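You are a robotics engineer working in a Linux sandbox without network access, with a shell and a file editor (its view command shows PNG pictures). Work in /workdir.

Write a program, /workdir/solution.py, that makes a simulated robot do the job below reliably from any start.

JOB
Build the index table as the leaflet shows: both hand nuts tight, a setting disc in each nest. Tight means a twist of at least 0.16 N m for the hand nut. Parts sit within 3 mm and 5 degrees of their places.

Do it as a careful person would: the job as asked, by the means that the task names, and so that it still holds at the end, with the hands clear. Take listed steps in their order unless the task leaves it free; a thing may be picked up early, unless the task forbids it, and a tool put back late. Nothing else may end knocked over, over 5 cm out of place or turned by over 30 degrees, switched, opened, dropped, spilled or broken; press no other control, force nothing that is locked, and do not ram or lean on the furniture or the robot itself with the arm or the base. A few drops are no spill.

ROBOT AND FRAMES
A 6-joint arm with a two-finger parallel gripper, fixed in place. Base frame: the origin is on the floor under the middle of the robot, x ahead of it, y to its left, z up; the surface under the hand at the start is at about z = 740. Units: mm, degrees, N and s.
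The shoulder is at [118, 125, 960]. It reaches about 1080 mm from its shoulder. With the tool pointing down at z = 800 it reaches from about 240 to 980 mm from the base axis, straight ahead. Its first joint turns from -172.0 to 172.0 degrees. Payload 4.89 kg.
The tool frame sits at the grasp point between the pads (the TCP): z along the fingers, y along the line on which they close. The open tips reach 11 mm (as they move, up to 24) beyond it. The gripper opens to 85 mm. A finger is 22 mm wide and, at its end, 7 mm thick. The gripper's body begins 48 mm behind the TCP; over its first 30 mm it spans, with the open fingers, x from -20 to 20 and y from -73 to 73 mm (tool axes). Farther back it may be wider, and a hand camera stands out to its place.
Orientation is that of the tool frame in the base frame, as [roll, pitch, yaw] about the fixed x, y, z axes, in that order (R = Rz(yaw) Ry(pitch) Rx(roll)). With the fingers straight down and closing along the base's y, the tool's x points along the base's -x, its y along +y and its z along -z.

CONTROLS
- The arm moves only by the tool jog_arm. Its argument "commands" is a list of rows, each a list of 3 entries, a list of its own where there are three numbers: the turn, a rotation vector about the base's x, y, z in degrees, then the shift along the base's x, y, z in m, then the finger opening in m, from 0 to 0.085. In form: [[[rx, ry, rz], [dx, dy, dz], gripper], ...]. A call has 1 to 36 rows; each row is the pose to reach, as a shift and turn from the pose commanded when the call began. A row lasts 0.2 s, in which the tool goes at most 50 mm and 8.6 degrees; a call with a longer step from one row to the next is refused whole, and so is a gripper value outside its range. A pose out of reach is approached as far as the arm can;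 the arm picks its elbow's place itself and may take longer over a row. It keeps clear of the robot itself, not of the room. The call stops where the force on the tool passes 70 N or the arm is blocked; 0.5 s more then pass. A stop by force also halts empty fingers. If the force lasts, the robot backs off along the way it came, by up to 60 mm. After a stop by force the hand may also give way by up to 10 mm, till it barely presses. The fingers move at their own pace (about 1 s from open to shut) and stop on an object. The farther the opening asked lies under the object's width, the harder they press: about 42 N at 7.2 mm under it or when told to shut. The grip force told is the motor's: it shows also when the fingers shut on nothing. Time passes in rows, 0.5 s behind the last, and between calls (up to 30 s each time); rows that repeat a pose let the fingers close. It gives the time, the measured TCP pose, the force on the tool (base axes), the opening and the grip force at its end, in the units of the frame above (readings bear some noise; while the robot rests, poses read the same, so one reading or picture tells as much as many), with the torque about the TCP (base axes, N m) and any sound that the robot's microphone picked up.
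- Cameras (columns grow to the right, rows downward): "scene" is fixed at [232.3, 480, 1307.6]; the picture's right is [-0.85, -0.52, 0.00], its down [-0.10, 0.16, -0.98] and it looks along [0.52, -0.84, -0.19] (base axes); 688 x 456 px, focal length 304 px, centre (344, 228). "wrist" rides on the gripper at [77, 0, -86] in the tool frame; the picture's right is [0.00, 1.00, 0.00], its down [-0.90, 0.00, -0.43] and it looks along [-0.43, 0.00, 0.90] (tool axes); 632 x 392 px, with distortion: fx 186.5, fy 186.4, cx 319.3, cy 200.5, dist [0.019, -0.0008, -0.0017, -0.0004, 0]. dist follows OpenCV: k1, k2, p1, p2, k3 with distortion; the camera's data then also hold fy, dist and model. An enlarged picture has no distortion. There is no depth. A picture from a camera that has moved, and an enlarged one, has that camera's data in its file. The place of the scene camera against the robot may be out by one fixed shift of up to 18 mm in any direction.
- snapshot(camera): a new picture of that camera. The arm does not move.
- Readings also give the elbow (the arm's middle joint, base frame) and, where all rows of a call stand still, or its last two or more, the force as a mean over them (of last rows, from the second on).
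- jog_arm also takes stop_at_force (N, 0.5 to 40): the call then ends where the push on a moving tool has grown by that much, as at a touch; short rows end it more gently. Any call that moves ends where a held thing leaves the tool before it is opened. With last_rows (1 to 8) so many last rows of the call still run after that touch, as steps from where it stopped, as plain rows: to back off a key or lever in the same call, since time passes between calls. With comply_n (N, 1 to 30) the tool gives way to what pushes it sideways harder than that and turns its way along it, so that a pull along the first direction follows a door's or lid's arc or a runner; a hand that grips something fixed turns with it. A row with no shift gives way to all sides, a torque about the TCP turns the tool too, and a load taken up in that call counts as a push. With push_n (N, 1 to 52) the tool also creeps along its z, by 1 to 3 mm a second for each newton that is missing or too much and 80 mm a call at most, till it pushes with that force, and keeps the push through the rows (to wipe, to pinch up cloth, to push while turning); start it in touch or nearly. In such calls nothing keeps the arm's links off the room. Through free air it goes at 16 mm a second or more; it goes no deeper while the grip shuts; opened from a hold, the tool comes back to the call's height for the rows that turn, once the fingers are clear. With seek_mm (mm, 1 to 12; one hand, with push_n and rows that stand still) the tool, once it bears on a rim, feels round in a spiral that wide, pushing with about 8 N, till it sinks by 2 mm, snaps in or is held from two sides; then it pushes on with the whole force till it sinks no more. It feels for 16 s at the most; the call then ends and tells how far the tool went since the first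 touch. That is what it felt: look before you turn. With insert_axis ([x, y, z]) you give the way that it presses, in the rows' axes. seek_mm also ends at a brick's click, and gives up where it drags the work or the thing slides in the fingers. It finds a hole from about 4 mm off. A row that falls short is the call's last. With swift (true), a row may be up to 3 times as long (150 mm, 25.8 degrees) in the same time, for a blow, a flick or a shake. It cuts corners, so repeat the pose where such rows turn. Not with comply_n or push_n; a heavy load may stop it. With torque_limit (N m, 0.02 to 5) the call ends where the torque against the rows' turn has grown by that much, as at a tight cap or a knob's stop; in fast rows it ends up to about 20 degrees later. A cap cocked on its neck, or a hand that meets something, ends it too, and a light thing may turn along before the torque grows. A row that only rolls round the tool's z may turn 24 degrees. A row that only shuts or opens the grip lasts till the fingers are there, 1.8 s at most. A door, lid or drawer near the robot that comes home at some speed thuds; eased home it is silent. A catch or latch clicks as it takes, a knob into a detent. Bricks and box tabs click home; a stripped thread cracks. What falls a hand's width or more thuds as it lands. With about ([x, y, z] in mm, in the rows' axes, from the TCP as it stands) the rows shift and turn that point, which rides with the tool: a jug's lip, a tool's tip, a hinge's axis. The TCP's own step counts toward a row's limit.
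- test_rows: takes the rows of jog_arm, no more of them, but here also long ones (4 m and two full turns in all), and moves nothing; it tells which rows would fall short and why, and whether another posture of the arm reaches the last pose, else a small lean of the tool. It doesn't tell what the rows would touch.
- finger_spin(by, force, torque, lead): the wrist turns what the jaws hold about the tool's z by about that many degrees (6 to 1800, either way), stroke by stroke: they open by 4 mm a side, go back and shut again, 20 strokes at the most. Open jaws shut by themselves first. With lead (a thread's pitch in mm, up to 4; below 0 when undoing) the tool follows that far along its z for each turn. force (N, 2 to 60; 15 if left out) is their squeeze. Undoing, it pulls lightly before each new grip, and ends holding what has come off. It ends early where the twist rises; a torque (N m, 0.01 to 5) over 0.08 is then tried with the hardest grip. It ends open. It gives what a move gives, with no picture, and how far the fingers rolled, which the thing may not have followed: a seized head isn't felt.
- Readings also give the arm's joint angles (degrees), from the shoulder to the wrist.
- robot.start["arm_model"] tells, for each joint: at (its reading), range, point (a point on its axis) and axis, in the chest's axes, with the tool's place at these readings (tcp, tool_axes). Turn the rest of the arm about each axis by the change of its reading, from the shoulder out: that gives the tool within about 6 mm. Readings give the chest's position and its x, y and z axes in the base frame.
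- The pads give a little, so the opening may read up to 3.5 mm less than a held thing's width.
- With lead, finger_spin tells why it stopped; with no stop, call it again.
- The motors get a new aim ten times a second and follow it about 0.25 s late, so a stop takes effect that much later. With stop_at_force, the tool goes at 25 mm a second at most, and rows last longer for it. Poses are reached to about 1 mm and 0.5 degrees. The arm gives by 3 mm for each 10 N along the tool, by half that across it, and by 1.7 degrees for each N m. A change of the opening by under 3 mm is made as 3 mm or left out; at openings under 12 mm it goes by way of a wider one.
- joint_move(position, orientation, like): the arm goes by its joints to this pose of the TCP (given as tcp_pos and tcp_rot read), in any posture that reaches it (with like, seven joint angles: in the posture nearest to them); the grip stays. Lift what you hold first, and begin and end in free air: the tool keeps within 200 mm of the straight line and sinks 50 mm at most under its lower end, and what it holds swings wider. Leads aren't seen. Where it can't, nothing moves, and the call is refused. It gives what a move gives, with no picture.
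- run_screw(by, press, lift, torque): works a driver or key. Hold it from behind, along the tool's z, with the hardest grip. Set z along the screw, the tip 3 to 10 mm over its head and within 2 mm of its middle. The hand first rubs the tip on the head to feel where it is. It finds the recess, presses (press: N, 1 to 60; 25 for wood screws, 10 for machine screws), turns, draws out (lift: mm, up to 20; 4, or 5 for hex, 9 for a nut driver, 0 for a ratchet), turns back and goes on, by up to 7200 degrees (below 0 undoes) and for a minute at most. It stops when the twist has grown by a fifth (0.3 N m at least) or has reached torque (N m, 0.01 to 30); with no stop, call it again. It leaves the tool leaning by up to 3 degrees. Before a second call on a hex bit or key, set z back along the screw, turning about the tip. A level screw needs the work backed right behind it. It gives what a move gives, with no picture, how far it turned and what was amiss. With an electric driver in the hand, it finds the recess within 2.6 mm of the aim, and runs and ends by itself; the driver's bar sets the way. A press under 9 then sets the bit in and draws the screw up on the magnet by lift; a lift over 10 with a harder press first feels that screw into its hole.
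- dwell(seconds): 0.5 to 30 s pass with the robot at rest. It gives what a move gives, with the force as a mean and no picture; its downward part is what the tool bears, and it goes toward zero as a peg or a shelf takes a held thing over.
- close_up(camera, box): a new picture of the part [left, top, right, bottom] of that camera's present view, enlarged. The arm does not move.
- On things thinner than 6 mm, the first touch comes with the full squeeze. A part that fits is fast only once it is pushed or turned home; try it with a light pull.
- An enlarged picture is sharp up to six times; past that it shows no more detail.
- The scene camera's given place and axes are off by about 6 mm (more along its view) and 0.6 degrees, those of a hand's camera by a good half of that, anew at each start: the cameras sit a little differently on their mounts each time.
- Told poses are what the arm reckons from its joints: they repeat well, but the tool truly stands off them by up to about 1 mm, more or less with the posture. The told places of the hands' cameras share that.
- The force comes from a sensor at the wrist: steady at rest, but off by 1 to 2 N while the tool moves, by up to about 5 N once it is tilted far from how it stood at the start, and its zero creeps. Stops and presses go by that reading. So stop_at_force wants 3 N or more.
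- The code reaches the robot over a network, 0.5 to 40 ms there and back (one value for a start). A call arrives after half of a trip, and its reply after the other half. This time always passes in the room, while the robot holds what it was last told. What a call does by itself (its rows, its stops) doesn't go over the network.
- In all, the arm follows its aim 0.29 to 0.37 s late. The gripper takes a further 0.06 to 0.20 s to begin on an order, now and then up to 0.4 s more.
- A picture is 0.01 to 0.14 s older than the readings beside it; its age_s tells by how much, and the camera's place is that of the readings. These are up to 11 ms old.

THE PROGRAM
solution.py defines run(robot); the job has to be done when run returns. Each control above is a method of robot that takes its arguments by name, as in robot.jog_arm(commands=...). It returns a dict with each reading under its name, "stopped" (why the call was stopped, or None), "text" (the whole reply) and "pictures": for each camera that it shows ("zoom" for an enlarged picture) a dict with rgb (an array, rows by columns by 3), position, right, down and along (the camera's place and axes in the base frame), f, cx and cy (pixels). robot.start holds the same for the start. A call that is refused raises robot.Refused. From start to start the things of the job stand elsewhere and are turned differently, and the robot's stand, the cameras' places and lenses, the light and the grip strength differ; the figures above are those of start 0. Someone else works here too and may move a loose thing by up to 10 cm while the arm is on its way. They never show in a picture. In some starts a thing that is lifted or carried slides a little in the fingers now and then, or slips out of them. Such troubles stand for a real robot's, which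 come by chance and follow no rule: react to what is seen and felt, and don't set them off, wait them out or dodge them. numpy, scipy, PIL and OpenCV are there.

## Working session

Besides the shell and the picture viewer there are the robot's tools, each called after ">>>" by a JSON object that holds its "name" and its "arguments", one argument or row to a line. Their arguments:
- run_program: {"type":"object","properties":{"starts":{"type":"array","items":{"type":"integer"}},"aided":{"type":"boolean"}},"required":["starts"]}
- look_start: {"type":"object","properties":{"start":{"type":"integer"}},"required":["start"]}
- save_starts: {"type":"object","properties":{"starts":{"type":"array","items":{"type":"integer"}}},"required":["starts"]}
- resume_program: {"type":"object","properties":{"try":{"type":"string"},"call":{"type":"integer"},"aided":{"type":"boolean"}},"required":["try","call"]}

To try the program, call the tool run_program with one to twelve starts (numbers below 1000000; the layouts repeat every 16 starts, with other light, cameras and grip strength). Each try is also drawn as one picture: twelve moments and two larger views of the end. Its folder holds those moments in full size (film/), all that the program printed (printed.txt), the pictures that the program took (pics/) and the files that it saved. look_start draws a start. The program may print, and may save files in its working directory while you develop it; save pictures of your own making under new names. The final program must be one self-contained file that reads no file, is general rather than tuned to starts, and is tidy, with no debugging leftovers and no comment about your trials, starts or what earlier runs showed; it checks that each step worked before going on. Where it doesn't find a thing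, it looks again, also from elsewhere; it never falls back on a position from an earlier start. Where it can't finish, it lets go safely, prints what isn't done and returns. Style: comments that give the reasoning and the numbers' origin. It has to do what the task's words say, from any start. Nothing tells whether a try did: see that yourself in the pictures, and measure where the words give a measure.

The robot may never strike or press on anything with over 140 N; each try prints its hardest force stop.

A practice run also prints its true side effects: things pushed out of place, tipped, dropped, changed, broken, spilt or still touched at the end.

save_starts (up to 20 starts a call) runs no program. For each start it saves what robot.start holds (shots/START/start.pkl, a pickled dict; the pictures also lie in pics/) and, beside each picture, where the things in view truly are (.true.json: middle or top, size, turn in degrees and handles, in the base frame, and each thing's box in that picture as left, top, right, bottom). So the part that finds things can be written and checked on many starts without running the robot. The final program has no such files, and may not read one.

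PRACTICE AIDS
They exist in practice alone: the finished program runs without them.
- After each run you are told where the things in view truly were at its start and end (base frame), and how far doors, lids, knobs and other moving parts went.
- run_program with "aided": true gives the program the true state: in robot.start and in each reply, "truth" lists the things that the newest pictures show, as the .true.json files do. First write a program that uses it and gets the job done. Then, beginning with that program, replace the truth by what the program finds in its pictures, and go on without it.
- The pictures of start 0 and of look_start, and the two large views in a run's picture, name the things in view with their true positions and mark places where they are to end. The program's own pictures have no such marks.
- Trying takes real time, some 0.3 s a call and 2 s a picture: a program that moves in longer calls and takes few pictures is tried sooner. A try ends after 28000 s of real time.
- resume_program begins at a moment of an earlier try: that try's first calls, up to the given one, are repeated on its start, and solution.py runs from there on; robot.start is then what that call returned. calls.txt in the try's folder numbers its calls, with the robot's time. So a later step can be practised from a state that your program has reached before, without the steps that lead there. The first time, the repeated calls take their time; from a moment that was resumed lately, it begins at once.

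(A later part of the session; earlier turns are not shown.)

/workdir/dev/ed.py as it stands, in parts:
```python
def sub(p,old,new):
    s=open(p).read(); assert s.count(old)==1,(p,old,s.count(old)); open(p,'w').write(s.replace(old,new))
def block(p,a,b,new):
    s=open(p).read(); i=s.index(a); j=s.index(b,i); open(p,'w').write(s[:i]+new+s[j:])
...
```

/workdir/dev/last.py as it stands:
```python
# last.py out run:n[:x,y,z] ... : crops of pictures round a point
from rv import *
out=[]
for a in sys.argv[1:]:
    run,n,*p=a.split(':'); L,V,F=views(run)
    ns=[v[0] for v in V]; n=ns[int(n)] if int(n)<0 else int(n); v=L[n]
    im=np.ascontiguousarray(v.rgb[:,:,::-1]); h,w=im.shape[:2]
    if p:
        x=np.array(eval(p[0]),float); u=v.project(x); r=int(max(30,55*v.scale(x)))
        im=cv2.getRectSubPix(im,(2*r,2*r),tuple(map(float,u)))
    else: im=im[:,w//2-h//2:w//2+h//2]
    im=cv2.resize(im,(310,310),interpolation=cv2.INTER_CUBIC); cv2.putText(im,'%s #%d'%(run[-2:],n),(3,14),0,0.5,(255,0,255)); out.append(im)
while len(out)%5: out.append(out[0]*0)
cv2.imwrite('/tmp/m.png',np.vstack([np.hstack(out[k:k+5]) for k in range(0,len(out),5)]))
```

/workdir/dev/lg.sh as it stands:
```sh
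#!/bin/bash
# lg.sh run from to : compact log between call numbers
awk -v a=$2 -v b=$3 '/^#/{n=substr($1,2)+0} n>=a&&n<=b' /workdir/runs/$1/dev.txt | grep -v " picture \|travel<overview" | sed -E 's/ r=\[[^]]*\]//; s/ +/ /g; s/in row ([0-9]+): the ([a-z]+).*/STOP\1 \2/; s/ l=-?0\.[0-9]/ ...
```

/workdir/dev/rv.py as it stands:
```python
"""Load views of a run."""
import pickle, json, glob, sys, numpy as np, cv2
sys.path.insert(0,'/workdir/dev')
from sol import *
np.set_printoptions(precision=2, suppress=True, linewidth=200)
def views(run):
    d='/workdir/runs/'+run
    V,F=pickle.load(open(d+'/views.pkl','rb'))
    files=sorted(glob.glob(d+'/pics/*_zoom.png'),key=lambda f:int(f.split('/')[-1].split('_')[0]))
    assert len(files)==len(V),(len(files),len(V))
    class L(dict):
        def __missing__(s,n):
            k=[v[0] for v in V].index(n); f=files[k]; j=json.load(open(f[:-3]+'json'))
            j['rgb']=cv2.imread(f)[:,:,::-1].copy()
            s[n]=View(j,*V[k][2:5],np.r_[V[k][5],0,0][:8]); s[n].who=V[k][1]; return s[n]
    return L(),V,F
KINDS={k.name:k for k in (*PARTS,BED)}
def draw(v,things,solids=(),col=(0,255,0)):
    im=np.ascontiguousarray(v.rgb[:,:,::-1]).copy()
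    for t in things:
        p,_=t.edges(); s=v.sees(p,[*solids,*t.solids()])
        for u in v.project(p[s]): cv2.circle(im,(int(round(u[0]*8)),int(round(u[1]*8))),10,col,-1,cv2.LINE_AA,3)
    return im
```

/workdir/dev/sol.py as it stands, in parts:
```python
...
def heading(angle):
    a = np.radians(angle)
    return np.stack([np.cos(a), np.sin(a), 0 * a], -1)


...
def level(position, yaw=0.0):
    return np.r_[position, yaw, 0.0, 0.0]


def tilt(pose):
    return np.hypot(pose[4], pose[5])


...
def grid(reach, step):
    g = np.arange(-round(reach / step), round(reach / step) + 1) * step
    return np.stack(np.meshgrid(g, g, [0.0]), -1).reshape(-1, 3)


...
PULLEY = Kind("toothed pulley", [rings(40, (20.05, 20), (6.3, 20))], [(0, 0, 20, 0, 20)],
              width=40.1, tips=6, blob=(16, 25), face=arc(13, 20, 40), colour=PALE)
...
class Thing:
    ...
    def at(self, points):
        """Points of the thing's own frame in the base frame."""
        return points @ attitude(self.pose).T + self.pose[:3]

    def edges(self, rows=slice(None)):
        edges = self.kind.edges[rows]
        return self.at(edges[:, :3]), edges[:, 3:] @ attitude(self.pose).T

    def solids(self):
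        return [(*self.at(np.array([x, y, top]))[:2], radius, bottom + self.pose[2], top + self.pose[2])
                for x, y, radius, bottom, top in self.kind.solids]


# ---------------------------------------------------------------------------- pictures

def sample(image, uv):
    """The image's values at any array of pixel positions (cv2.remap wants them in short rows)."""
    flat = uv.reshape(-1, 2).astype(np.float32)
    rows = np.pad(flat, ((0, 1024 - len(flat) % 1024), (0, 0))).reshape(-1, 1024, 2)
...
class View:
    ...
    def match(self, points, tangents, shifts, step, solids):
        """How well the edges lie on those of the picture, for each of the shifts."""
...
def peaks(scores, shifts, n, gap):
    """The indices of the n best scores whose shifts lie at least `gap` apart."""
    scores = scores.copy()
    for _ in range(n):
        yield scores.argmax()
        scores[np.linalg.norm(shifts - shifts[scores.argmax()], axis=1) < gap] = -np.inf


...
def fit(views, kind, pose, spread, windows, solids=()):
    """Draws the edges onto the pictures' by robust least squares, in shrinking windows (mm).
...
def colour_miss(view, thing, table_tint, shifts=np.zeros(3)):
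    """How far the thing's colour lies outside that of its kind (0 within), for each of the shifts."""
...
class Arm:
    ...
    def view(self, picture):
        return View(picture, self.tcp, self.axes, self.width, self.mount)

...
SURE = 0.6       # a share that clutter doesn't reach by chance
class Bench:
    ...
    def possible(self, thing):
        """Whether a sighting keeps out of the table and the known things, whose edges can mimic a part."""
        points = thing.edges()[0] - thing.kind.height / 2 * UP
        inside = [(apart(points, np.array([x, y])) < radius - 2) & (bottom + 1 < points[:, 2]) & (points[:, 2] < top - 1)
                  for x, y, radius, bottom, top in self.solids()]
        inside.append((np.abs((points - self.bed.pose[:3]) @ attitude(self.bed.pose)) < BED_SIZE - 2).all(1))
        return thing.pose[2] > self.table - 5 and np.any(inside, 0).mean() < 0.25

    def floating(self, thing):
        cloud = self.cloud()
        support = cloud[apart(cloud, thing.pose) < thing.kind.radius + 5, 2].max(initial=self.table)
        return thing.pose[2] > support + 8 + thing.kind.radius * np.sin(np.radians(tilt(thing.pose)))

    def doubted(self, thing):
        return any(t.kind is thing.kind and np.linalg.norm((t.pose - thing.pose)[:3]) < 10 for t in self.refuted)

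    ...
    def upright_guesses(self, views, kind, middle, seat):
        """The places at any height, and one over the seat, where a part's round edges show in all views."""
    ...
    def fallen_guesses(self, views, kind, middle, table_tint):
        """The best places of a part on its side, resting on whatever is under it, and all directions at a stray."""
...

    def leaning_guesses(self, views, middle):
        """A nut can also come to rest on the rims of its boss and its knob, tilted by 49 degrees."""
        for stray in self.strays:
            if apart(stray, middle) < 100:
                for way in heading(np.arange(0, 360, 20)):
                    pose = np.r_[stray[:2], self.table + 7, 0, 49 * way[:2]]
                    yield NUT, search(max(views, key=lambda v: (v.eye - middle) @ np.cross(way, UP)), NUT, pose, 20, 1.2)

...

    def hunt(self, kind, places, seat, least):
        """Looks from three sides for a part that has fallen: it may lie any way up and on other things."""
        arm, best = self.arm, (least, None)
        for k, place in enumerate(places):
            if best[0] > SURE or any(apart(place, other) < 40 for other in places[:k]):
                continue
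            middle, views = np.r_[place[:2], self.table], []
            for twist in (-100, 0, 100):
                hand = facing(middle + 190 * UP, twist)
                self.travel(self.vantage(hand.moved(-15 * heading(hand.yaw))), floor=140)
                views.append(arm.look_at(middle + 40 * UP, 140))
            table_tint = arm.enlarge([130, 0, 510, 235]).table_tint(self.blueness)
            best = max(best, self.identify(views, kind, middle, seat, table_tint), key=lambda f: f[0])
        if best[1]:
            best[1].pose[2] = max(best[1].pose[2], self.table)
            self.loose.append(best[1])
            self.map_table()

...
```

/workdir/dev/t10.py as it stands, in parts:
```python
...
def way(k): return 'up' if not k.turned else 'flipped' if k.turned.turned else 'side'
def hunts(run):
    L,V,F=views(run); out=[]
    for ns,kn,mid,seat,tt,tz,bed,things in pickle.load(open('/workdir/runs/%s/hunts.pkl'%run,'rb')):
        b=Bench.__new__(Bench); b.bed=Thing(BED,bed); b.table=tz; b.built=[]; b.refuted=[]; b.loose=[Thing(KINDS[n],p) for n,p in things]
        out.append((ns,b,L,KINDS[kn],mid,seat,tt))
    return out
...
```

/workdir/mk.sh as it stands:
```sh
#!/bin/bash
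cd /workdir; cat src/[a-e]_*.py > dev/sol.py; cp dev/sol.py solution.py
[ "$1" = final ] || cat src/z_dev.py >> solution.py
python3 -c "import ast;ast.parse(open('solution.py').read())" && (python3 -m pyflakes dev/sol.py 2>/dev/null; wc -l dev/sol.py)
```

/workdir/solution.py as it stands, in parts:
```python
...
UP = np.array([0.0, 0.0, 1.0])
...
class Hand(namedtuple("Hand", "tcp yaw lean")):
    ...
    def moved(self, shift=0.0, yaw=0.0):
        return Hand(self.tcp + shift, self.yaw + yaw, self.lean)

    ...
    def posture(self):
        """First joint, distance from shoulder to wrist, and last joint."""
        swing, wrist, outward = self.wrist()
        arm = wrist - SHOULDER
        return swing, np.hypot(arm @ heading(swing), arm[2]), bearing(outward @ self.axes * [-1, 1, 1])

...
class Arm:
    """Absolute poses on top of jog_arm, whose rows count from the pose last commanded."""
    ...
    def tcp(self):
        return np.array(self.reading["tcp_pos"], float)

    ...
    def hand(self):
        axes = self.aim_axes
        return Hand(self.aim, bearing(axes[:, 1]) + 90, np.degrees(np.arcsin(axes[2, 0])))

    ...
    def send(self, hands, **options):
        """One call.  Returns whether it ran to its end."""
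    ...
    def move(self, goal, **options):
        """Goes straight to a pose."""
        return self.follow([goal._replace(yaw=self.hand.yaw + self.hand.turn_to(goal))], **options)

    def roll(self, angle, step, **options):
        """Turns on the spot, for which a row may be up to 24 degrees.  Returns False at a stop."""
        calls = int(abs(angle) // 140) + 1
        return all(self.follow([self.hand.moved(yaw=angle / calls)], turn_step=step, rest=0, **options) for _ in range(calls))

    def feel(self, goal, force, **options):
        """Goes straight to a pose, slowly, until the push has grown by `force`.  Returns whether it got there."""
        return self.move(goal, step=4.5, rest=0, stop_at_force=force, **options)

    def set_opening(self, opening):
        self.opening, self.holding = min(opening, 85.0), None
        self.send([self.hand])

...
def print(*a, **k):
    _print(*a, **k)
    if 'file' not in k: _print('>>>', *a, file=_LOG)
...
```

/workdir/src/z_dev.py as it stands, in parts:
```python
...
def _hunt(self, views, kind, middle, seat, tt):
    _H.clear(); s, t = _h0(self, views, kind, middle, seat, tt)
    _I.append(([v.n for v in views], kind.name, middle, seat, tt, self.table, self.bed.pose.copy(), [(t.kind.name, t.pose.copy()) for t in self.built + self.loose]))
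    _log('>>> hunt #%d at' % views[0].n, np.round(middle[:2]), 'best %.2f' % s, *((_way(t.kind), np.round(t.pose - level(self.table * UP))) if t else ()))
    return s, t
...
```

```bash
cd /workdir && ls runs/032_start20/film; grep -n "driver_error" runs/032_start{16,18,21,22}/dev.txt | grep fit | cut -c1-170; dev/lg.sh 032_start20 86 128 170 | tail -42; cd dev; python3 last.py 032_start20:173 032_start20:174 032_start20:170 032_start20:142:470,-553,800 032_start20:144:470,-553,800
```

```text
00_0s.png
01_41s.png
02_83s.png
03_127s.png
04_185s.png
05_271s.png
06_417s.png
07_571s.png
08_752s.png
09_879s.png
10_1036s.png
11_1156s.png
runs/032_start16/dev.txt:134:   fit driver_error driver wheel q=0.71 x [ 534.08 -533.88  768.    230.73    0.24    0.09] d [ 1.03  1.14 -0.01 -0.1   0.24  0.09]
runs/032_start16/dev.txt:138:   fit driver_error driver wheel q=0.66 x [ 533.92 -534.44  768.28  589.24    0.23    0.4 ] d [ 0.95  0.57  0.27 -0.22  0.23  0.4 ]
runs/032_start16/dev.txt:142:   fit driver_error driver wheel q=0.72 x [ 533.95 -533.9   767.87  945.16    0.02    0.07] d [ 0.88  0.67 -0.14 -0.05  0.02  0.07]
runs/032_start16/dev.txt:251:   fit driver_error driver wheel q=0.65 x [ 533.65 -533.92  768.63 1305.17    0.03    0.12] d [0.12 0.12 0.63 0.22 0.03 0.12]
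runs/032_start16/dev.txt:426:   fit driver_error driver wheel q=0.76 x [ 533.91 -533.93  768.39 1304.88   -0.01    0.09] d [ 0.18  0.24  0.38 -0.1  -0.01  0.09]
runs/032_start16/dev.txt:882:   fit driver_error driver wheel q=0.65 x [ 533.72 -533.95  768.62 1305.1     0.1     0.03] d [0.67 0.52 0.61 0.23 0.1  0.03]
runs/032_start18/dev.txt:165:   fit driver_error driver wheel q=0.75 x [ 439.13 -495.47  767.22  227.4     0.29   -0.03] d [ 0.26  0.15 -0.09  0.38  0.29 -0.03]
runs/032_start18/dev.txt:169:   fit driver_error driver wheel q=0.83 x [ 438.94 -495.41  767.36  584.59    0.32    0.05] d [0.04 0.09 0.05 0.3  0.32 0.05]
runs/032_start18/dev.txt:317:   fit driver_error driver wheel q=0.73 x [ 438.85 -495.13  767.38  944.55   -0.1     0.31] d [ 0.05  0.04  0.06 -0.06 -0.1   0.31]
runs/032_start18/dev.txt:499:   fit driver_error driver wheel q=0.72 x [ 439.09 -495.3   767.35 1304.13    0.04    0.07] d [ 0.08  0.06  0.04 -0.01  0.04  0.07]
runs/032_start18/dev.txt:709:   fit driver_error driver wheel q=0.84 x [ 439.38 -495.33  767.27 1304.28    0.11    0.15] d [ 0.2   0.18 -0.05  0.16  0.11  0.15]
runs/032_start21/dev.txt:138:   fit driver_error driver wheel q=0.80 x [ 443.51 -580.13  767.82  234.78    0.39   -0.01] d [ 0.2   0.29  0.16  0.65  0.39 -0.01]
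runs/032_start21/dev.txt:142:   fit driver_error driver wheel q=0.80 x [ 443.53 -580.06  767.73  594.22    0.44    0.01] d [0.26 0.27 0.08 0.27 0.44 0.01]
runs/032_start21/dev.txt:146:   fit driver_error driver wheel q=0.84 x [ 444.1  -579.96  767.69  950.8     0.17   -0.07] d [ 0.08  0.14  0.03  0.41  0.17 -0.07]
runs/032_start21/dev.txt:262:   fit driver_error driver wheel q=0.71 x [ 443.57 -580.25  768.66 1310.02   -0.23    0.2 ] d [ 0.01  0.06  1.   -0.15 -0.23  0.2 ]
runs/032_start21/dev.txt:395:   fit driver_error driver wheel q=0.70 x [ 443.53 -580.05  768.28 1310.09    0.09   -0.07] d [ 0.05  0.11  0.63 -0.03  0.09 -0.07]
runs/032_start21/dev.txt:653:   fit driver_error driver wheel q=0.69 x [ 443.95 -580.01  768.62 1310.05    0.04   -0.03] d [ 0.06  0.21  0.96 -0.09  0.04 -0.03]
runs/032_start22/dev.txt:133:   fit driver_error driver wheel q=0.65 x [ 465.37 -532.32  768.15  225.46    0.3     0.27] d [ 0.96  0.41  0.29 -0.72  0.3   0.27]
runs/032_start22/dev.txt:137:   fit driver_error driver wheel q=0.77 x [ 465.88 -531.4   767.43  583.87    0.14   -0.02] d [ 0.4   0.51 -0.43  0.2   0.14 -0.02]
runs/032_start22/dev.txt:253:   fit driver_error driver wheel q=0.82 x [ 466.13 -531.36  767.69  943.34    0.14    0.45] d [ 0.3   0.17 -0.17  0.17  0.14  0.45]
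runs/032_start22/dev.txt:415:   fit driver_error driver wheel q=0.81 x [ 465.77 -531.46  767.82  943.45    0.07    0.18] d [ 0.18  0.15 -0.04  0.14  0.07  0.18]
runs/032_start22/dev.txt:727:   fit driver_error driver wheel q=0.87 x [ 465.82 -531.42  767.67 1303.51   -0.04    0.09] d [ 0.22  0.23 -0.18 -0.22 -0.04  0.09]
#95 reach_for<pick n=6 p=[ 238.1 -455.2 768.6] y=97.5 e=[ 0.4 -0.5 -0. ] F=[-0.6, -0.2, 0.2] T=[0.04, -0.07, 0.01] w=58.4 
 locate pick toothed pulley q=0.99 x [ 237.53 -454.67 740.25 0. 0. 0. ] d [-0.17 0.07 0. 0. ]
#97 set_opening<grasp n=1 p=[ 238.1 -455.1 768.6] y=97.5 e=[ 0.3 -0.2 -0. ] F=[-0.2, 0.2, 0.3] T=[-0.02, -0.01, 0.01] w=38.7 
#98 travel<carry n=21 p=[ 469.9 -551.7 873.8] y=-139.3 e=[-0.8 0.6 -0.8] F=[-0.1, -0.5, -0.5] T=[0.06, -0.01, 0.0] w=38.7 
 fit check_work assembly q=0.79 x [ 504.17 -515.35 740.25 228.18 0. 0. ] d [ 0.55 -0.05 0. -0.09 0. 0. ]
 locate check_grip toothed pulley q=0.98 x [ 469.72 -552. 845.46 123.2 -0.5 -0.03] d [0.19 0.28 0. 0. ]
 refine check_grip toothed pulley q=0.98 x [ 469.21 -552.41 846.31 123.2 -0.47 -0.1 ] d [-0.51 -0.41 0.85 0. 0.03 -0.07]
#101 thread_on<put_on n=2 p=[ 470.6 -552.9 863.9] y=-139.3 e=[-0.1 -0.4 0.3] F=[0.4, 0.2, -0.6] T=[-0.03, 0.06, 0.01] w=38.7 
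#102 lower<thread_on n=9 p=[ 470.9 -552.5 834.4] y=-139.2 e=[ 0.3 0.1 10.5] F=[0.1, 0.4, 1.6] T=[0.01, -0.01, 0.01] w=38.7 STOP9 force
#103 key_pulley<put_on n=6 p=[ 470.9 -552.6 834.4] y=-146.6 e=[ 0. -0.1 0. ] F=[0.0, -0.6, 2.3] T=[0.13, -0.01, 0.02] w=38.7 
#104 key_pulley<put_on n=6 p=[ 471. -552.7 834.4] y=-154.1 e=[ 0.1 -0.2 0.7] F=[-0.1, 0.4, 4.6] T=[0.08, 0.04, 0.04] w=38.7 
#105 key_pulley<put_on n=6 p=[ 471. -552.6 834.4] y=-161.5 e=[ 0.1 -0.1 1.4] F=[-1.0, 0.2, 2.7] T=[0.01, -0.13, 0.03] w=38.7 
#106 key_pulley<put_on n=6 p=[ 471. -552.1 834.4] y=-169.1 e=[0.1 0.4 0.8] F=[-0.7, 0.3, 3.3] T=[0.05, -0.06, 0.02] w=38.7 
#107 key_pulley<put_on n=6 p=[ 471. -552.9 831.2] y=-176.5 e=[ 0.1 -0.4 -2.2] F=[0.3, -1.0, 0.2] T=[0.09, -0.04, 0.02] w=38.7 
#108 key_pulley<put_on n=6 p=[ 471.1 -553.2 826.4] y=-169.0 e=[ 0.2 -0.7 -4.7] F=[0.2, 0.6, 2.9] T=[-0.03, 0.0, -0.03] w=38.7 
 locate driver_error driver wheel q=0.24 x [ 468.71 -553.77 767.25 232.13 0. 0. ] d [-1.81 -1.15 0. 3.72]
 fit driver_error driver wheel q=0.62 x [ 469.28 -553.54 768.39 230.16 0.55 0.58] d [ 0.58 0.22 1.13 -1.97 0.55 0.58]
#110 aim_driver<put_on n=2 p=[ 471.1 -553.2 826.4] y=-171.0 e=[ 0.2 -0.7 0.9] F=[-0.2, 0.0, 2.6] T=[0.01, -0.02, 0.04] w=38.7 
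 locate driver_error driver wheel q=0.25 x [ 469.32 -553.88 767.25 231.74 0. 0. ] d [-1.2 -1.26 0. 1.58]
 fit driver_error driver wheel q=0.77 x [ 470.06 -553.1 767.59 232.03 0.19 0.23] d [0.74 0.78 0.34 0.29 0.19 0.23]
#112 aim_driver<put_on n=3 p=[ 471.1 -553.2 826.4] y=-174.8 e=[ 0.1 -0.5 0.6] F=[0.5, -0.2, 2.8] T=[0.08, 0.07, 0.04] w=38.7 
 locate driver_error driver wheel q=0.83 x [ 469.83 -552.97 767.25 590.61 0. 0. ] d [ -0.69 -0.35 0. 358.58]
 fit driver_error driver wheel q=0.76 x [ 469.92 -552.8 767.14 590.62 0.17 0.14] d [ 0.09 0.17 -0.11 0.01 0.17 0.14]
#114 aim_driver<put_on n=2 p=[ 471. -553.2 826.4] y=-177.2 e=[-0. -0.3 0.4] F=[0.0, -0.1, 3.0] T=[0.07, 0.01, 0.04] w=38.7 
 locate driver_error driver wheel q=0.76 x [ 469.93 -552.75 767.25 948.45 0. 0. ] d [ -0.59 -0.13 0. 357.83]
 fit driver_error driver wheel q=0.75 x [ 469.96 -552.7 767.41 948.44 0.2 0.17] d [ 0.03 0.05 0.15 -0.01 0.2 0.17]
#116 set_opening<release n=1 p=[ 471.2 -552.9 824.9] y=-177.2 e=[ 0.2 0.1 -1.3] F=[0.2, -0.4, 0.2] T=[0.07, 0.03, 0.0] w=52.0 
#117 inspect<put_on n=3 p=[ 471. -551.9 875.9] y=-177.2 e=[-0.1 1.1 -1.4] F=[-0.2, -1.0, 0.5] T=[0.14, -0.03, -0.03] w=52.0 
#118 inspect<put_on n=3 p=[ 471. -551.9 875.9] y=-177.1 e=[-0. 0.7 -0.9] F=[-0.3, -0.5, -0.1] T=[0.07, -0.04, -0.03] w=85.2 
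 locate inspect toothed pulley q=0.98 x [ 470.35 -553.15 798.25 228.24 0. 0. ] d [-0.17 -0.53 0. 0. ]
 refine inspect toothed pulley q=0.97 x [ 470.13 -553.17 798.75 228.24 0.01 -0.1 ] d [-0.22 -0.01 0.49 0. 0.01 -0.1 ]
#120 travel<pick n=13 p=[ 662.1 -337. 816.1] y=141.7 e=[-0.4 -0.2 -0.2] F=[-0.1, -0.7, 0.0] T=[0.1, -0.01, 0.0] w=85.2 
 locate sight hand nut q=0.93 x [ 663.93 -336.58 740.25 32.39 0. 0. ] d [1.44 0.22 0. 3.17]
 locate sight hand nut q=0.31 x [ 663.95 -336.62 740.25 29.67 0. 0. ] d [1.46 0.18 0. 0.46]
#122 pick<put_on n=4 p=[ 663.4 -336.4 796.7] y=144.9 e=[-0.5 0.2 0.2] F=[-0.2, -0.5, 0.5] T=[0.06, -0.02, 0.0] w=50.1 
#123 reach_for<pick n=6 p=[ 663.8 -336.4 772.3] y=144.9 e=[-0.1 0.2 -0.2] F=[-0.5, -0.1, 0.1] T=[0.01, -0.05, 0.01] w=50.1 
 locate pick hand nut q=0.96 x [ 663.92 -336.59 740.25 32.4 0. 0. ] d [-0. -0.01 0. 0.01]
#125 set_opening<grasp n=1 p=[ 663.8 -336.4 772.4] y=144.9 e=[-0.1 0.1 -0.1] F=[-0.6, -0.4, 0.4] T=[0.06, -0.08, 0.01] w=32.4 
#126 travel<carry n=16 p=[ 470.8 -552.9 878.3] y=115.6 e=[ 0.4 -0.5 -0.1] F=[-0.5, -0.6, 0.1] T=[0.09, -0.05, 0.0] w=46.0 
>>> hand nut on the driver post: injected drop at 27 mm
#127 set_opening<let_go n=1 p=[ 470.9 -552.9 878.4] y=115.6 e=[ 0.3 -0.3 0. ] F=[-0.1, -0.4, 0.2] T=[0.06, 0.0, 0.0] w=46.0 
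#128 rise<let_go n=1 p=[ 470.9 -552.9 910.4] y=115.6 e=[ 0.2 -0.2 0.1] F=[-0.8, 0.0, 0.2] T=[0.01, -0.11, -0.02] w=46.0 
```

View /tmp/m.png

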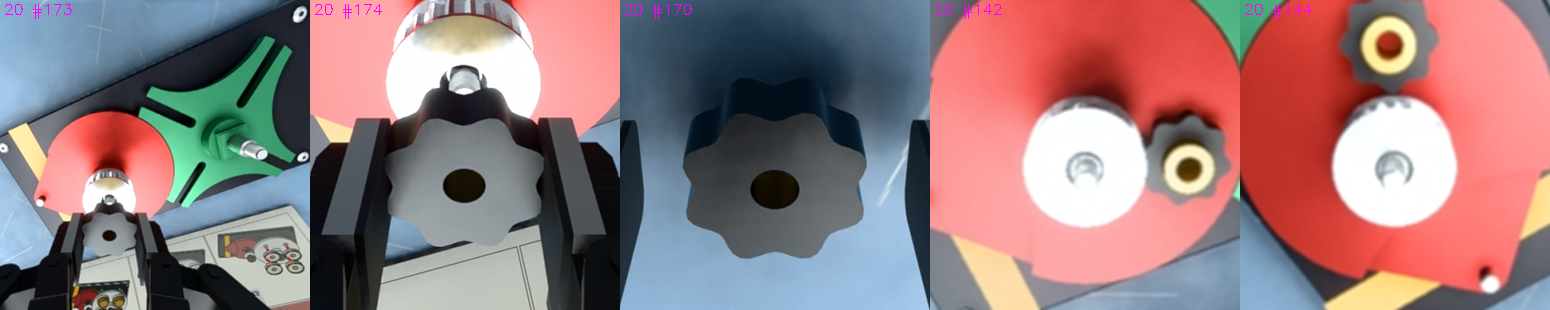

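```bash
cd /workdir && ./mk.sh && cat >> solution.py <<'E'

def run(robot):
    arm = Arm.__new__(Arm); arm.robot, arm.reading, arm.opening, arm.holding = robot, robot.start, 0.0, None
    arm.aim, arm.aim_axes = arm.tcp, arm.axes; arm.mount = np.zeros(8)
    def snap():
        robot.close_up(camera="wrist", box=[220., 150., 420., 274.])
    snap()
    def stroke(way, **o):
        return arm.roll(way * 45 * ((165 + way * arm.hand.posture()[2]) // 45), 8, **o)
    for k in range(3):
        for j in range(int((165 + arm.hand.posture()[2]) // 45)):
            arm.roll(45, 8); arm.send([arm.hand] * 3)
        if k == 2: break
        arm.set_opening(45); stroke(-1); arm.set_opening(0.0)
    print(arm.feel(arm.hand.moved(15 * UP), 15))
    snap()
    arm.feel(arm.hand.moved(-20 * UP), 7, comply_n=2.5)
    for k in range(3):
        print(stroke(-1, push_n=4, torque_limit=0.1)); arm.send([arm.hand] * 3)
        z = arm.tcp[2]; arm.set_opening(45); stroke(1); arm.move(arm.hand.moved((z - arm.hand.tcp[2]) * UP)); arm.set_opening(0.0)
E
```

```text
1611 dev/sol.py
```

>>> {"name": "resume_program", "arguments": {
  "try": "032_start20",
  "call": 190
}}

```text
start 20: the program ran to its end; ended at 457 s after 63 calls; force stops 0; side effects: it nut1 is still touched; picture: runs/033_start20/film.png
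truly, at the start (base frame, mm): bed plate middle [505.0, -515.0, 788.0], turned -132.0 degrees; driver wheel middle [150.0, -559.0, 759.0], turned -34.0 degrees; star wheel middle [339.0, -697.0, 755.0], turned -119.0 degrees; dial plate middle [604.0, -207.0, 753.0], turned -137.0 degrees; setting disc middle [212.0, -735.0, 746.0], turned 41.0 degrees; setting disc middle [65.0, -806.0, 746.0], turned -162.0 degrees; disc nest middle [787.0, -143.0, 748.0], turned 55.0 degrees; setting disc middle [297.0, -971.0, 746.0], turned -105.0 degrees; setting disc middle [302.0, -834.0, 746.0], turned 61.0 degrees; hand nut middle [93.0, -717.0, 750.0], turned -6.0 degrees
truly, at the end (base frame, mm): bed plate middle [504.0, -515.0, 788.0], turned -132.0 degrees; driver wheel middle [463.0, -561.0, 786.0], turned -136.0 degrees; star wheel middle [541.0, -474.0, 788.0], turned -132.0 degrees; toothed pulley middle [471.0, -552.0, 816.0], turned 120.0 degrees; dial plate middle [604.0, -207.0, 753.0], turned -137.0 degrees; setting disc middle [212.0, -735.0, 746.0], turned 41.0 degrees; disc nest middle [423.0, -367.0, 748.0], turned -130.0 degrees; setting disc middle [65.0, -806.0, 746.0], turned -162.0 degrees; setting disc middle [297.0, -971.0, 746.0], turned -105.0 degrees; setting disc middle [302.0, -834.0, 746.0], turned 61.0 degrees; hand nut middle [93.0, -717.0, 750.0], turned -6.0 degrees; hand nut middle [471.0, -552.0, 836.0], turned -6.0 degrees; leaflet middle [614.0, -721.0, 873.0], turned -134.0 degrees
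True
False
False
False
```

```bash
cd /workdir/dev && cat > t13.py <<'E'
from rv import *
L,V,F=views('032_start20')
for ns in ([119],[140,142,144],[147],[173],[174],[357]):
    vs=[L[n] for n in ns]
    print(ns,[(dz,round(fit(vs,PULLEY,level([470.4,-553,798.3+dz]),[1,1,0,0,0,0],(1.2,.8,.5,.35))[1],2)) for dz in (0,4,8)])
E
python3 t13.py; cd ..; dev/lg.sh 033_start20 1 63 150 | cut -c1-140 | awk 'NR%3==0'
```

```text
[119] [(0, np.float32(0.91)), (4, np.float32(0.19)), (8, np.float32(0.15))]
[140, 142, 144] [(0, np.float32(0.71)), (4, np.float32(0.31)), (8, np.float32(0.21))]
[147] [(0, np.float32(0.89)), (4, np.float32(0.0)), (8, np.float32(0.0))]
[173] [(0, np.float32(0.39)), (4, np.float32(0.24)), (8, np.float32(0.46))]
[174] [(0, np.float32(0.31)), (4, np.float32(0.31)), (8, np.float32(0.6))]
[357] [(0, np.float32(0.35)), (4, np.float32(0.15)), (8, np.float32(0.11))]
#3 set_opening<run n=1 p=[ 470.6 -552.7 858.4] y=-94.6 e=[0.1 0.1 0.1] F=[-0.2, -0.1, 0.3] T=[0.02, -0.04, 0.0] w=44.9 
#6 stroke<run n=14 p=[ 470.9 -552.7 858.3] y=-49.6 e=[ 0.3 0. -0.1] F=[-0.4, -0.1, -0.1] T=[0.02, -0.06, 0.0] w=44.9 
#9 run<<module> n=3 p=[ 470.8 -552.6 858.6] y=-4.6 e=[0.1 0.1 0.1] F=[-0.4, -0.4, -0.3] T=[0.08, -0.05, -0.02] w=32.4 
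#12 run<<module> n=6 p=[ 470.9 -552.2 858.9] y=85.5 e=[-0. 0.4 0.2] F=[-0.1, -0.3, 2.2] T=[0.07, -0.02, -0.01] w=32.4 
#15 run<<module> n=3 p=[ 470.9 -552.2 858.9] y=130.4 e=[-0. 0.1 0.1] F=[-0.5, -0.4, 3.4] T=[0.02, -0.04, 0.0] w=32.4 
#18 run<<module> n=6 p=[ 470.7 -552.8 858.9] y=-139.5 e=[ 0. -0.3 0. ] F=[-0.9, 0.7, 2.4] T=[-0.07, -0.08, -0.01] w=32.4 
#21 run<<module> n=3 p=[ 470.9 -553. 858.7] y=-94.5 e=[ 0.1 -0.2 -0.1] F=[0.4, -1.0, 3.0] T=[0.1, 0.03, -0.01] w=32.4 
#24 stroke<run n=14 p=[ 471. -552.3 858.1] y=55.6 e=[ 0.1 0.4 -0.1] F=[0.2, -0.6, -0.5] T=[0.09, 0.02, 0.0] w=45.2 
#27 run<<module> n=6 p=[ 471.3 -552.6 858.6] y=-4.5 e=[ 0.3 -0. 0.2] F=[0.3, 0.5, 3.6] T=[-0.07, 0.03, -0.01] w=31.6 
#30 run<<module> n=3 p=[ 471. -552.7 858.6] y=40.5 e=[-0.1 -0.1 0.1] F=[-0.7, 0.2, 3.3] T=[-0.07, -0.13, -0.01] w=31.6 
#33 run<<module> n=6 p=[ 470.8 -552.4 858.7] y=130.5 e=[0.2 0.2 0.1] F=[0.1, -0.6, 3.6] T=[-0.02, -0.05, 0.0] w=31.6 
#36 run<<module> n=3 p=[ 470.6 -552.4 858.7] y=175.6 e=[-0.1 0. 0. ] F=[0.0, -0.5, 3.3] T=[0.02, 0.05, 0.0] w=31.6 
#39 run<<module> n=6 p=[ 470.6 -552.5 858.7] y=-94.5 e=[ 0.1 -0.1 -0.1] F=[-0.3, -0.5, 2.6] T=[0.05, 0.02, -0.01] w=31.6 
>>> True
#44 stroke<run n=17 p=[ 470.7 -552.1 858. ] y=-4.6 e=[0. 0.5 0.9] F=[0.3, -0.7, 1.2] T=[-0.01, 0.0, -0.15] w=31.6 STOP5 torque
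#46 set_opening<run n=1 p=[ 470.7 -552.1 858. ] y=101.8 e=[0. 0. 0.] F=[-0.1, -0.2, 0.3] T=[0.02, 0.0, 0.01] w=44.9 
#49 set_opening<run n=1 p=[ 470.6 -552.3 857.7] y=-123.1 e=[-0.3 -0.1 -0.4] F=[0.1, 0.0, 0.8] T=[0.02, 0.06, 0.0] w=32.4 
#51 run<<module> n=3 p=[ 470.6 -552.3 857.7] y=-124.4 e=[0. 0. 0.] F=[-0.4, -1.0, 0.0] T=[0.12, -0.03, -0.02] w=32.4 
#54 run<<module> n=2 p=[ 470.7 -552.3 857.7] y=-123.8 e=[0.1 0. 0. ] F=[-0.7, -0.9, 0.1] T=[0.12, -0.08, 0.01] w=45.2 
>>> False
#59 stroke<run n=1 p=[ 470.7 -552. 857.7] y=-124.4 e=[0. 0.1 0. ] F=[0.7, -0.4, 1.0] T=[0.05, 0.1, 0.01] w=45.2 
```

```bash
cd /workdir/dev && ls ../runs/032_start19/map*; python3 last.py 032_start19:330:315,-1086,750 032_start19:365:378,-1046,750 032_start19:435:379,-992,750 032_start19:303:546,-393,765 032_start22:224:415,-1030,750 && python3 - <<'E'
import cv2,glob,numpy as np
m=cv2.imread('/tmp/m.png')
f=sorted(glob.glob('/workdir/runs/032_start19/map*.png'))
ims=[cv2.imread(x)[440:940,0:516] for x in f[-3:]]
row=np.hstack(ims); row=np.pad(row,((0,0),(0,m.shape[1]-row.shape[1]),(0,0)))
cv2.imwrite('/tmp/m.png',np.vstack([m,row]))
E
```

```text
../runs/032_start19/map101.png
../runs/032_start19/map154.png
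../runs/032_start19/map191.png
../runs/032_start19/map22.png
../runs/032_start19/map301.png
../runs/032_start19/map317.png
../runs/032_start19/map328.png
../runs/032_start19/map352.png
../runs/032_start19/map363.png
../runs/032_start19/map387.png
../runs/032_start19/map398.png
../runs/032_start19/map422.png
../runs/032_start19/map433.png
../runs/032_start19/map457.png
../runs/032_start19/map481.png
```

View /tmp/m.png

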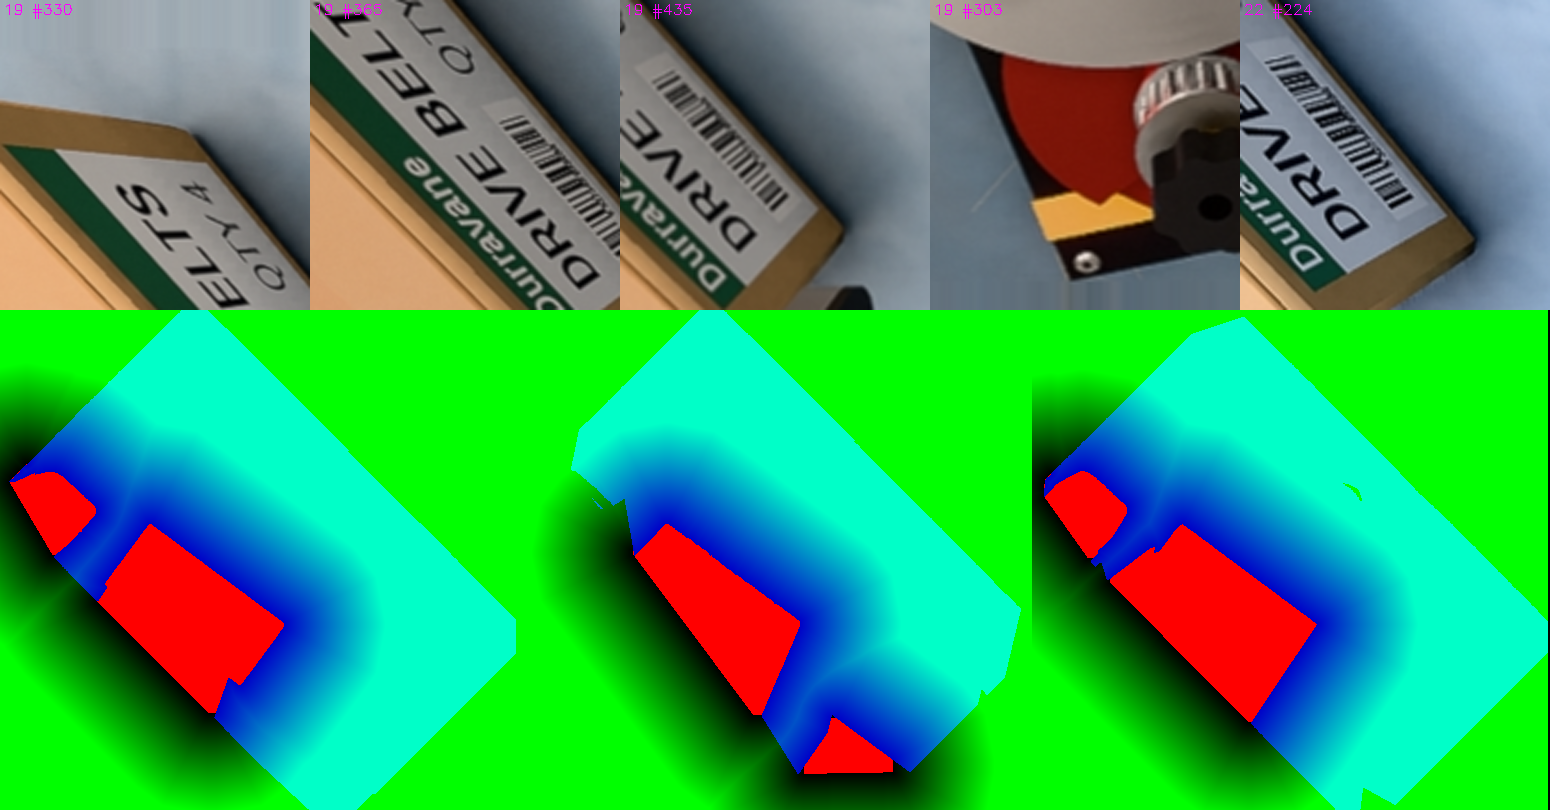

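```bash
cd /workdir && cp -r src dev/src_032 && cat dev/ed.py && PYTHONPATH=dev python3 - <<'E'
from ed import *
sub(S,'''    def solids(self):
        return [(*self.at(np.array([x, y, top]))[:2], radius, bottom + self.pose[2], top + self.pose[2])
                for x, y, radius, bottom, top in self.kind.solids]
''','''    def solids(self):
        """The cylinders stay upright, so on a tilted thing they end at the low side of their tops."""
        slope = np.sin(np.radians(tilt(self.pose)))
        return [(*middle[:2], radius, bottom + self.pose[2], middle[2] - slope * radius)
                for x, y, radius, bottom, top in self.kind.solids for middle in [self.at(np.array([x, y, top]))]]

    @property
    def middle(self):
        return self.at(self.kind.height / 2 * UP)
''')
sub(D,'''        points = thing.edges()[0] - thing.kind.height / 2 * UP
''','''        points = np.vstack([thing.at(thing.kind.edges[:, :3] * [1, 1, part]) for part in (0.25, 0.5, 0.75)])
''')
block(D,'    def leaning_guesses(','    def hunt(','''    def leaning_guesses(self, views, kind, middle):
        """The best tilts of a part about its middle.  It may lean on the bed, and a nut on its own boss, by 49 degrees."""
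        shifts, found = (grid(10, 2.5) + np.arange(-10, 11, 2.5)[:, None, None] * UP).reshape(-1, 3), []
        for slant in np.vstack([angle * heading(np.arange(0, 360, 20)) for angle in (16, 27, 38, 49)]):
            thing = Thing(kind, np.r_[0, 0, 0, 0, slant[:2]])
            thing.pose[:3] = middle - thing.middle
            scores = sum(view.match(*thing.edges(), shifts, 2.5, ()) for view in views)
            found.append((scores.max(), thing.pose + level(shifts[scores.argmax()])))
        for _, pose in sorted(found, key=lambda f: -f[0])[:6]:
            for yaw in np.arange(0, kind.period or 1, 15):
                yield kind, pose + level(0 * UP, yaw)

    def sightings(self, views, guesses, table_tint):
        """Fits each guess to pictures from several sides, and gives it a score."""
        solids = self.solids()
        for kind, guess in guesses:
            for slant in (0, 15):
                spread = [5, 5, 5, 5 * bool(kind.period), slant, slant]
                pose, share = fit(views, kind, guess, spread, (3, 3, 2, 2, 1.2, 0.8, 0.5, 0.35, 0.35), solids)
                thing = Thing(kind, pose)
                # A tilt or the plain underside lets the edges settle on wrong ones, so these have to fit clearly better.
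                score = share - 0.12 * bool(tilt(pose)) - 0.15 * bool(kind.turned and kind.turned.turned)
                score -= 0.2 * (self.doubted(thing) or self.floating(thing))
                if self.possible(thing):
                    yield score - 8 * min(colour_miss(view, thing, table_tint) for view in views), thing

    def identify(self, views, kind, middle, seat, table_tint):
        """The best score and sighting of a part, however it lies."""
        guesses = list(self.upright_guesses(views, kind, middle, seat))
        if kind.on_side:
            guesses += self.fallen_guesses(views, kind.on_side, middle, table_tint)
        found = sorted(self.sightings(views, guesses, table_tint), key=lambda f: -f[0])
        if kind.on_side and found and found[0][0] < SURE:
            # A leaning part fits none of these well, but the better ones lie on it.
            middles, scores = np.array([thing.middle for _, thing in found]), np.array([score for score, _ in found])
            guesses = [guess for k in peaks(scores, middles, 3, 12) for way_up in filter(None, (kind, kind.reverse))
                       for guess in self.leaning_guesses(views, way_up, middles[k])]
            found += self.sightings(views, guesses, table_tint)
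        return max(found, key=lambda f: f[0], default=(0, None))

''')
E
./mk.sh; cat > dev/t14.py <<'E'
from t10 import *
import time,re
for run in sys.argv[1:]:
    run,*only=run.split(':')
    txt=open('/workdir/runs/%s/dev.txt'%run).read()
    for ns,b,L,kind,mid,seat,tt in hunts(run):
        if only and str(ns[0]) not in only: continue
        head=txt[:txt.index('>>> hunt #%d '%ns[0])]; old=txt[len(head):].split('\n')[0][9:]
        b.strays=[np.r_[s,0] for s in eval(re.findall(r'strays (.*)',head)[-1])]
        t0=time.time(); s,t=b.identify([L[n] for n in ns],kind,mid,seat,tt)
        print(run[-2:],kind.name,re.sub(' +',' ',old),'| %.2f'%s,way(t.kind),(t.pose-level(b.table*UP)).round(),'mid',t.middle.round(),'%.0fs'%(time.time()-t0),flush=True)
E
cd dev; export OMP_NUM_THREADS=1; (python3 t14.py 032_start16:464:472:488:528:577:585:606:614 032_start20 > /tmp/a.txt 2>&1 &  python3 t14.py 031_start38:236:260:292 032_start22 032_start19:303:330:365:435 > /tmp/b.txt 2>&1; wait); cat /tmp/a.txt /tmp/b.txt
```

```text
def sub(p,old,new):
    s=open(p).read(); assert s.count(old)==1,(p,old,s.count(old)); open(p,'w').write(s.replace(old,new))
def block(p,a,b,new):
    s=open(p).read(); i=s.index(a); j=s.index(b,i); open(p,'w').write(s[:i]+new+s[j:])
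S,V,A,D,J,Z=['/workdir/src/'+n+'.py' for n in ('a_shapes','b_vision','c_arm','d_bench','e_job','z_dev')]
1629 dev/sol.py
16 setting disc #464 at [ 502. -663.] best 0.39 up [ 501. -661. 12. 0. 0. 0.] | 0.46 up [ 504. -659.    9.    0.   20.  -17.] mid [ 502. -661.  756.] 29s
16 setting disc #472 at [ 608. -512.] best 0.15 side [ 730. -651. 0. 121. 0. 0.] | 0.16 up [ 720. -652.   19.    0.   41.   21.] mid [ 722. -656.  764.] 29s
16 setting disc #488 at [ 500. -674.] best 0.39 up [ 499. -664. 16. 0. 0. 0.] | 0.47 up [ 504. -659.   10.    0.   21.  -17.] mid [ 502. -661.  756.] 30s
16 setting disc #528 at [ 497. -673.] best 0.37 up [ 499. -663. 16. 0. 0. 0.] | 0.46 up [ 504. -659.   10.    0.   21.  -17.] mid [ 502. -661.  757.] 31s
16 setting disc #577 at [ 660. -460.] best 0.53 side [ 619. -546. 16. 135. -5. -3.] | 0.53 side [ 619. -546.   16.  135.   -5.   -3.] mid [ 617. -544.  782.] 27s
16 setting disc #585 at [ 497. -673.] best 0.43 up [ 501. -662. 11. 0. 0. 0.] | 0.47 up [ 504. -659.   10.    0.   21.  -17.] mid [ 502. -661.  756.] 28s
16 setting disc #606 at [ 619. -546.] best 0.49 up [ 607. -512. 71. 0. 0. 0.] | 0.42 up [ 606. -512.   83.    0.    0.    0.] mid [ 606. -512.  830.] 29s
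16 setting disc #614 at [ 660. -460.] best 0.38 side [ 682. -481. 14. 143. 0. 0.] | 0.38 side [ 682. -481.   14.  143.    0.    0.] mid [ 682. -481.  780.] 28s
20 hand nut #140 at [ 471. -553.] best 0.70 flipped [ 506. -542. 40. 18. 0. 0.] | 0.70 flipped [ 506. -542.   40.   18.    0.    0.] mid [ 506. -542.  790.] 13s
20 hand nut #425 at [ 544. -473.] best 0.58 flipped [ 433. -531. 40. 35. 0. 0.] | 0.58 flipped [ 433. -531.   40.   35.    0.    0.] mid [ 433. -531.  791.] 34s
38 hand nut #236 at [ 850. -185.] best 0.27 side [ 816. -311. 6. 90. 0. 0.] | 0.32 up [ 815. -308.   11.    0.   44.  -29.] mid [ 810. -315.  758.] 34s
38 hand nut #260 at [ 855. -179.] best 0.23 side [773. -72. 11. 212. 0. 0.] | 0.42 up [766. -81.  30.  30. -41. -31.] mid [761. -75. 777.] 35s
38 hand nut #292 at [ 855. -179.] best 0.22 up [ 863. -178. 6. 19. 0. 0.] | 0.38 up [ 854. -182.    2.   21.    0.    0.] mid [ 854. -182.  753.] 38s
22 hand nut #224 at [ 401. -1043.] best 0.45 up [ 415. -1030. 2. 15. 0. 0.] | 0.53 up [  401. -1015.    -0.    31.    32.    35.] mid [  407. -1020.   748.] 33s
22 hand nut #232 at [ 394. -463.] best 0.63 flipped [ 398. -468. -0. 1. 0. 0.] | 0.63 flipped [ 398. -468.   -0.    1.    0.    0.] mid [ 398. -468.  751.] 15s
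22 disc nest #367 at [ 669. -430.] best 0.51 flipped [ 666. -430. 9. 0. -5. 9.] | 0.56 flipped [ 664. -431.    9.    0.  -11.   16.] mid [ 666. -430.  758.] 38s
22 disc nest #375 at [ 541. -512.] best 0.65 flipped [ 665. -431. 8. 0. -10. 16.] | 0.64 flipped [ 664. -431.    9.    0.  -10.   17.] mid [ 667. -429.  757.] 27s
19 hand nut #303 at [ 421. -470.] best 0.39 side [ 546. -393. 13. 181. 0. 0.] | 0.39 side [ 546. -393.   13.  181.    0.    0.] mid [ 546. -393.  770.] 29s
19 hand nut #330 at [ 366. -1001.] best 0.41 side [ 315. -1086. 1. 5. 0. 0.] | 0.57 up [ 367. -981.   -2.   14.   35.   38.] mid [ 373. -986.  745.] 34s
19 hand nut #365 at [ 358. -1017.] best 0.44 side [ 378. -1046. 1. 131. 0. 0.] | 0.44 side [  378. -1046.     1.   131.     0.     0.] mid [  378. -1046.   757.] 32s
19 hand nut #435 at [ 330. -1042.] best 0.40 up [ 379. -992. 4. 19. 0. 0.] | 0.62 up [ 371. -979.   -4.   29.   34.   38.] mid [ 377. -984.  743.] 31s
```

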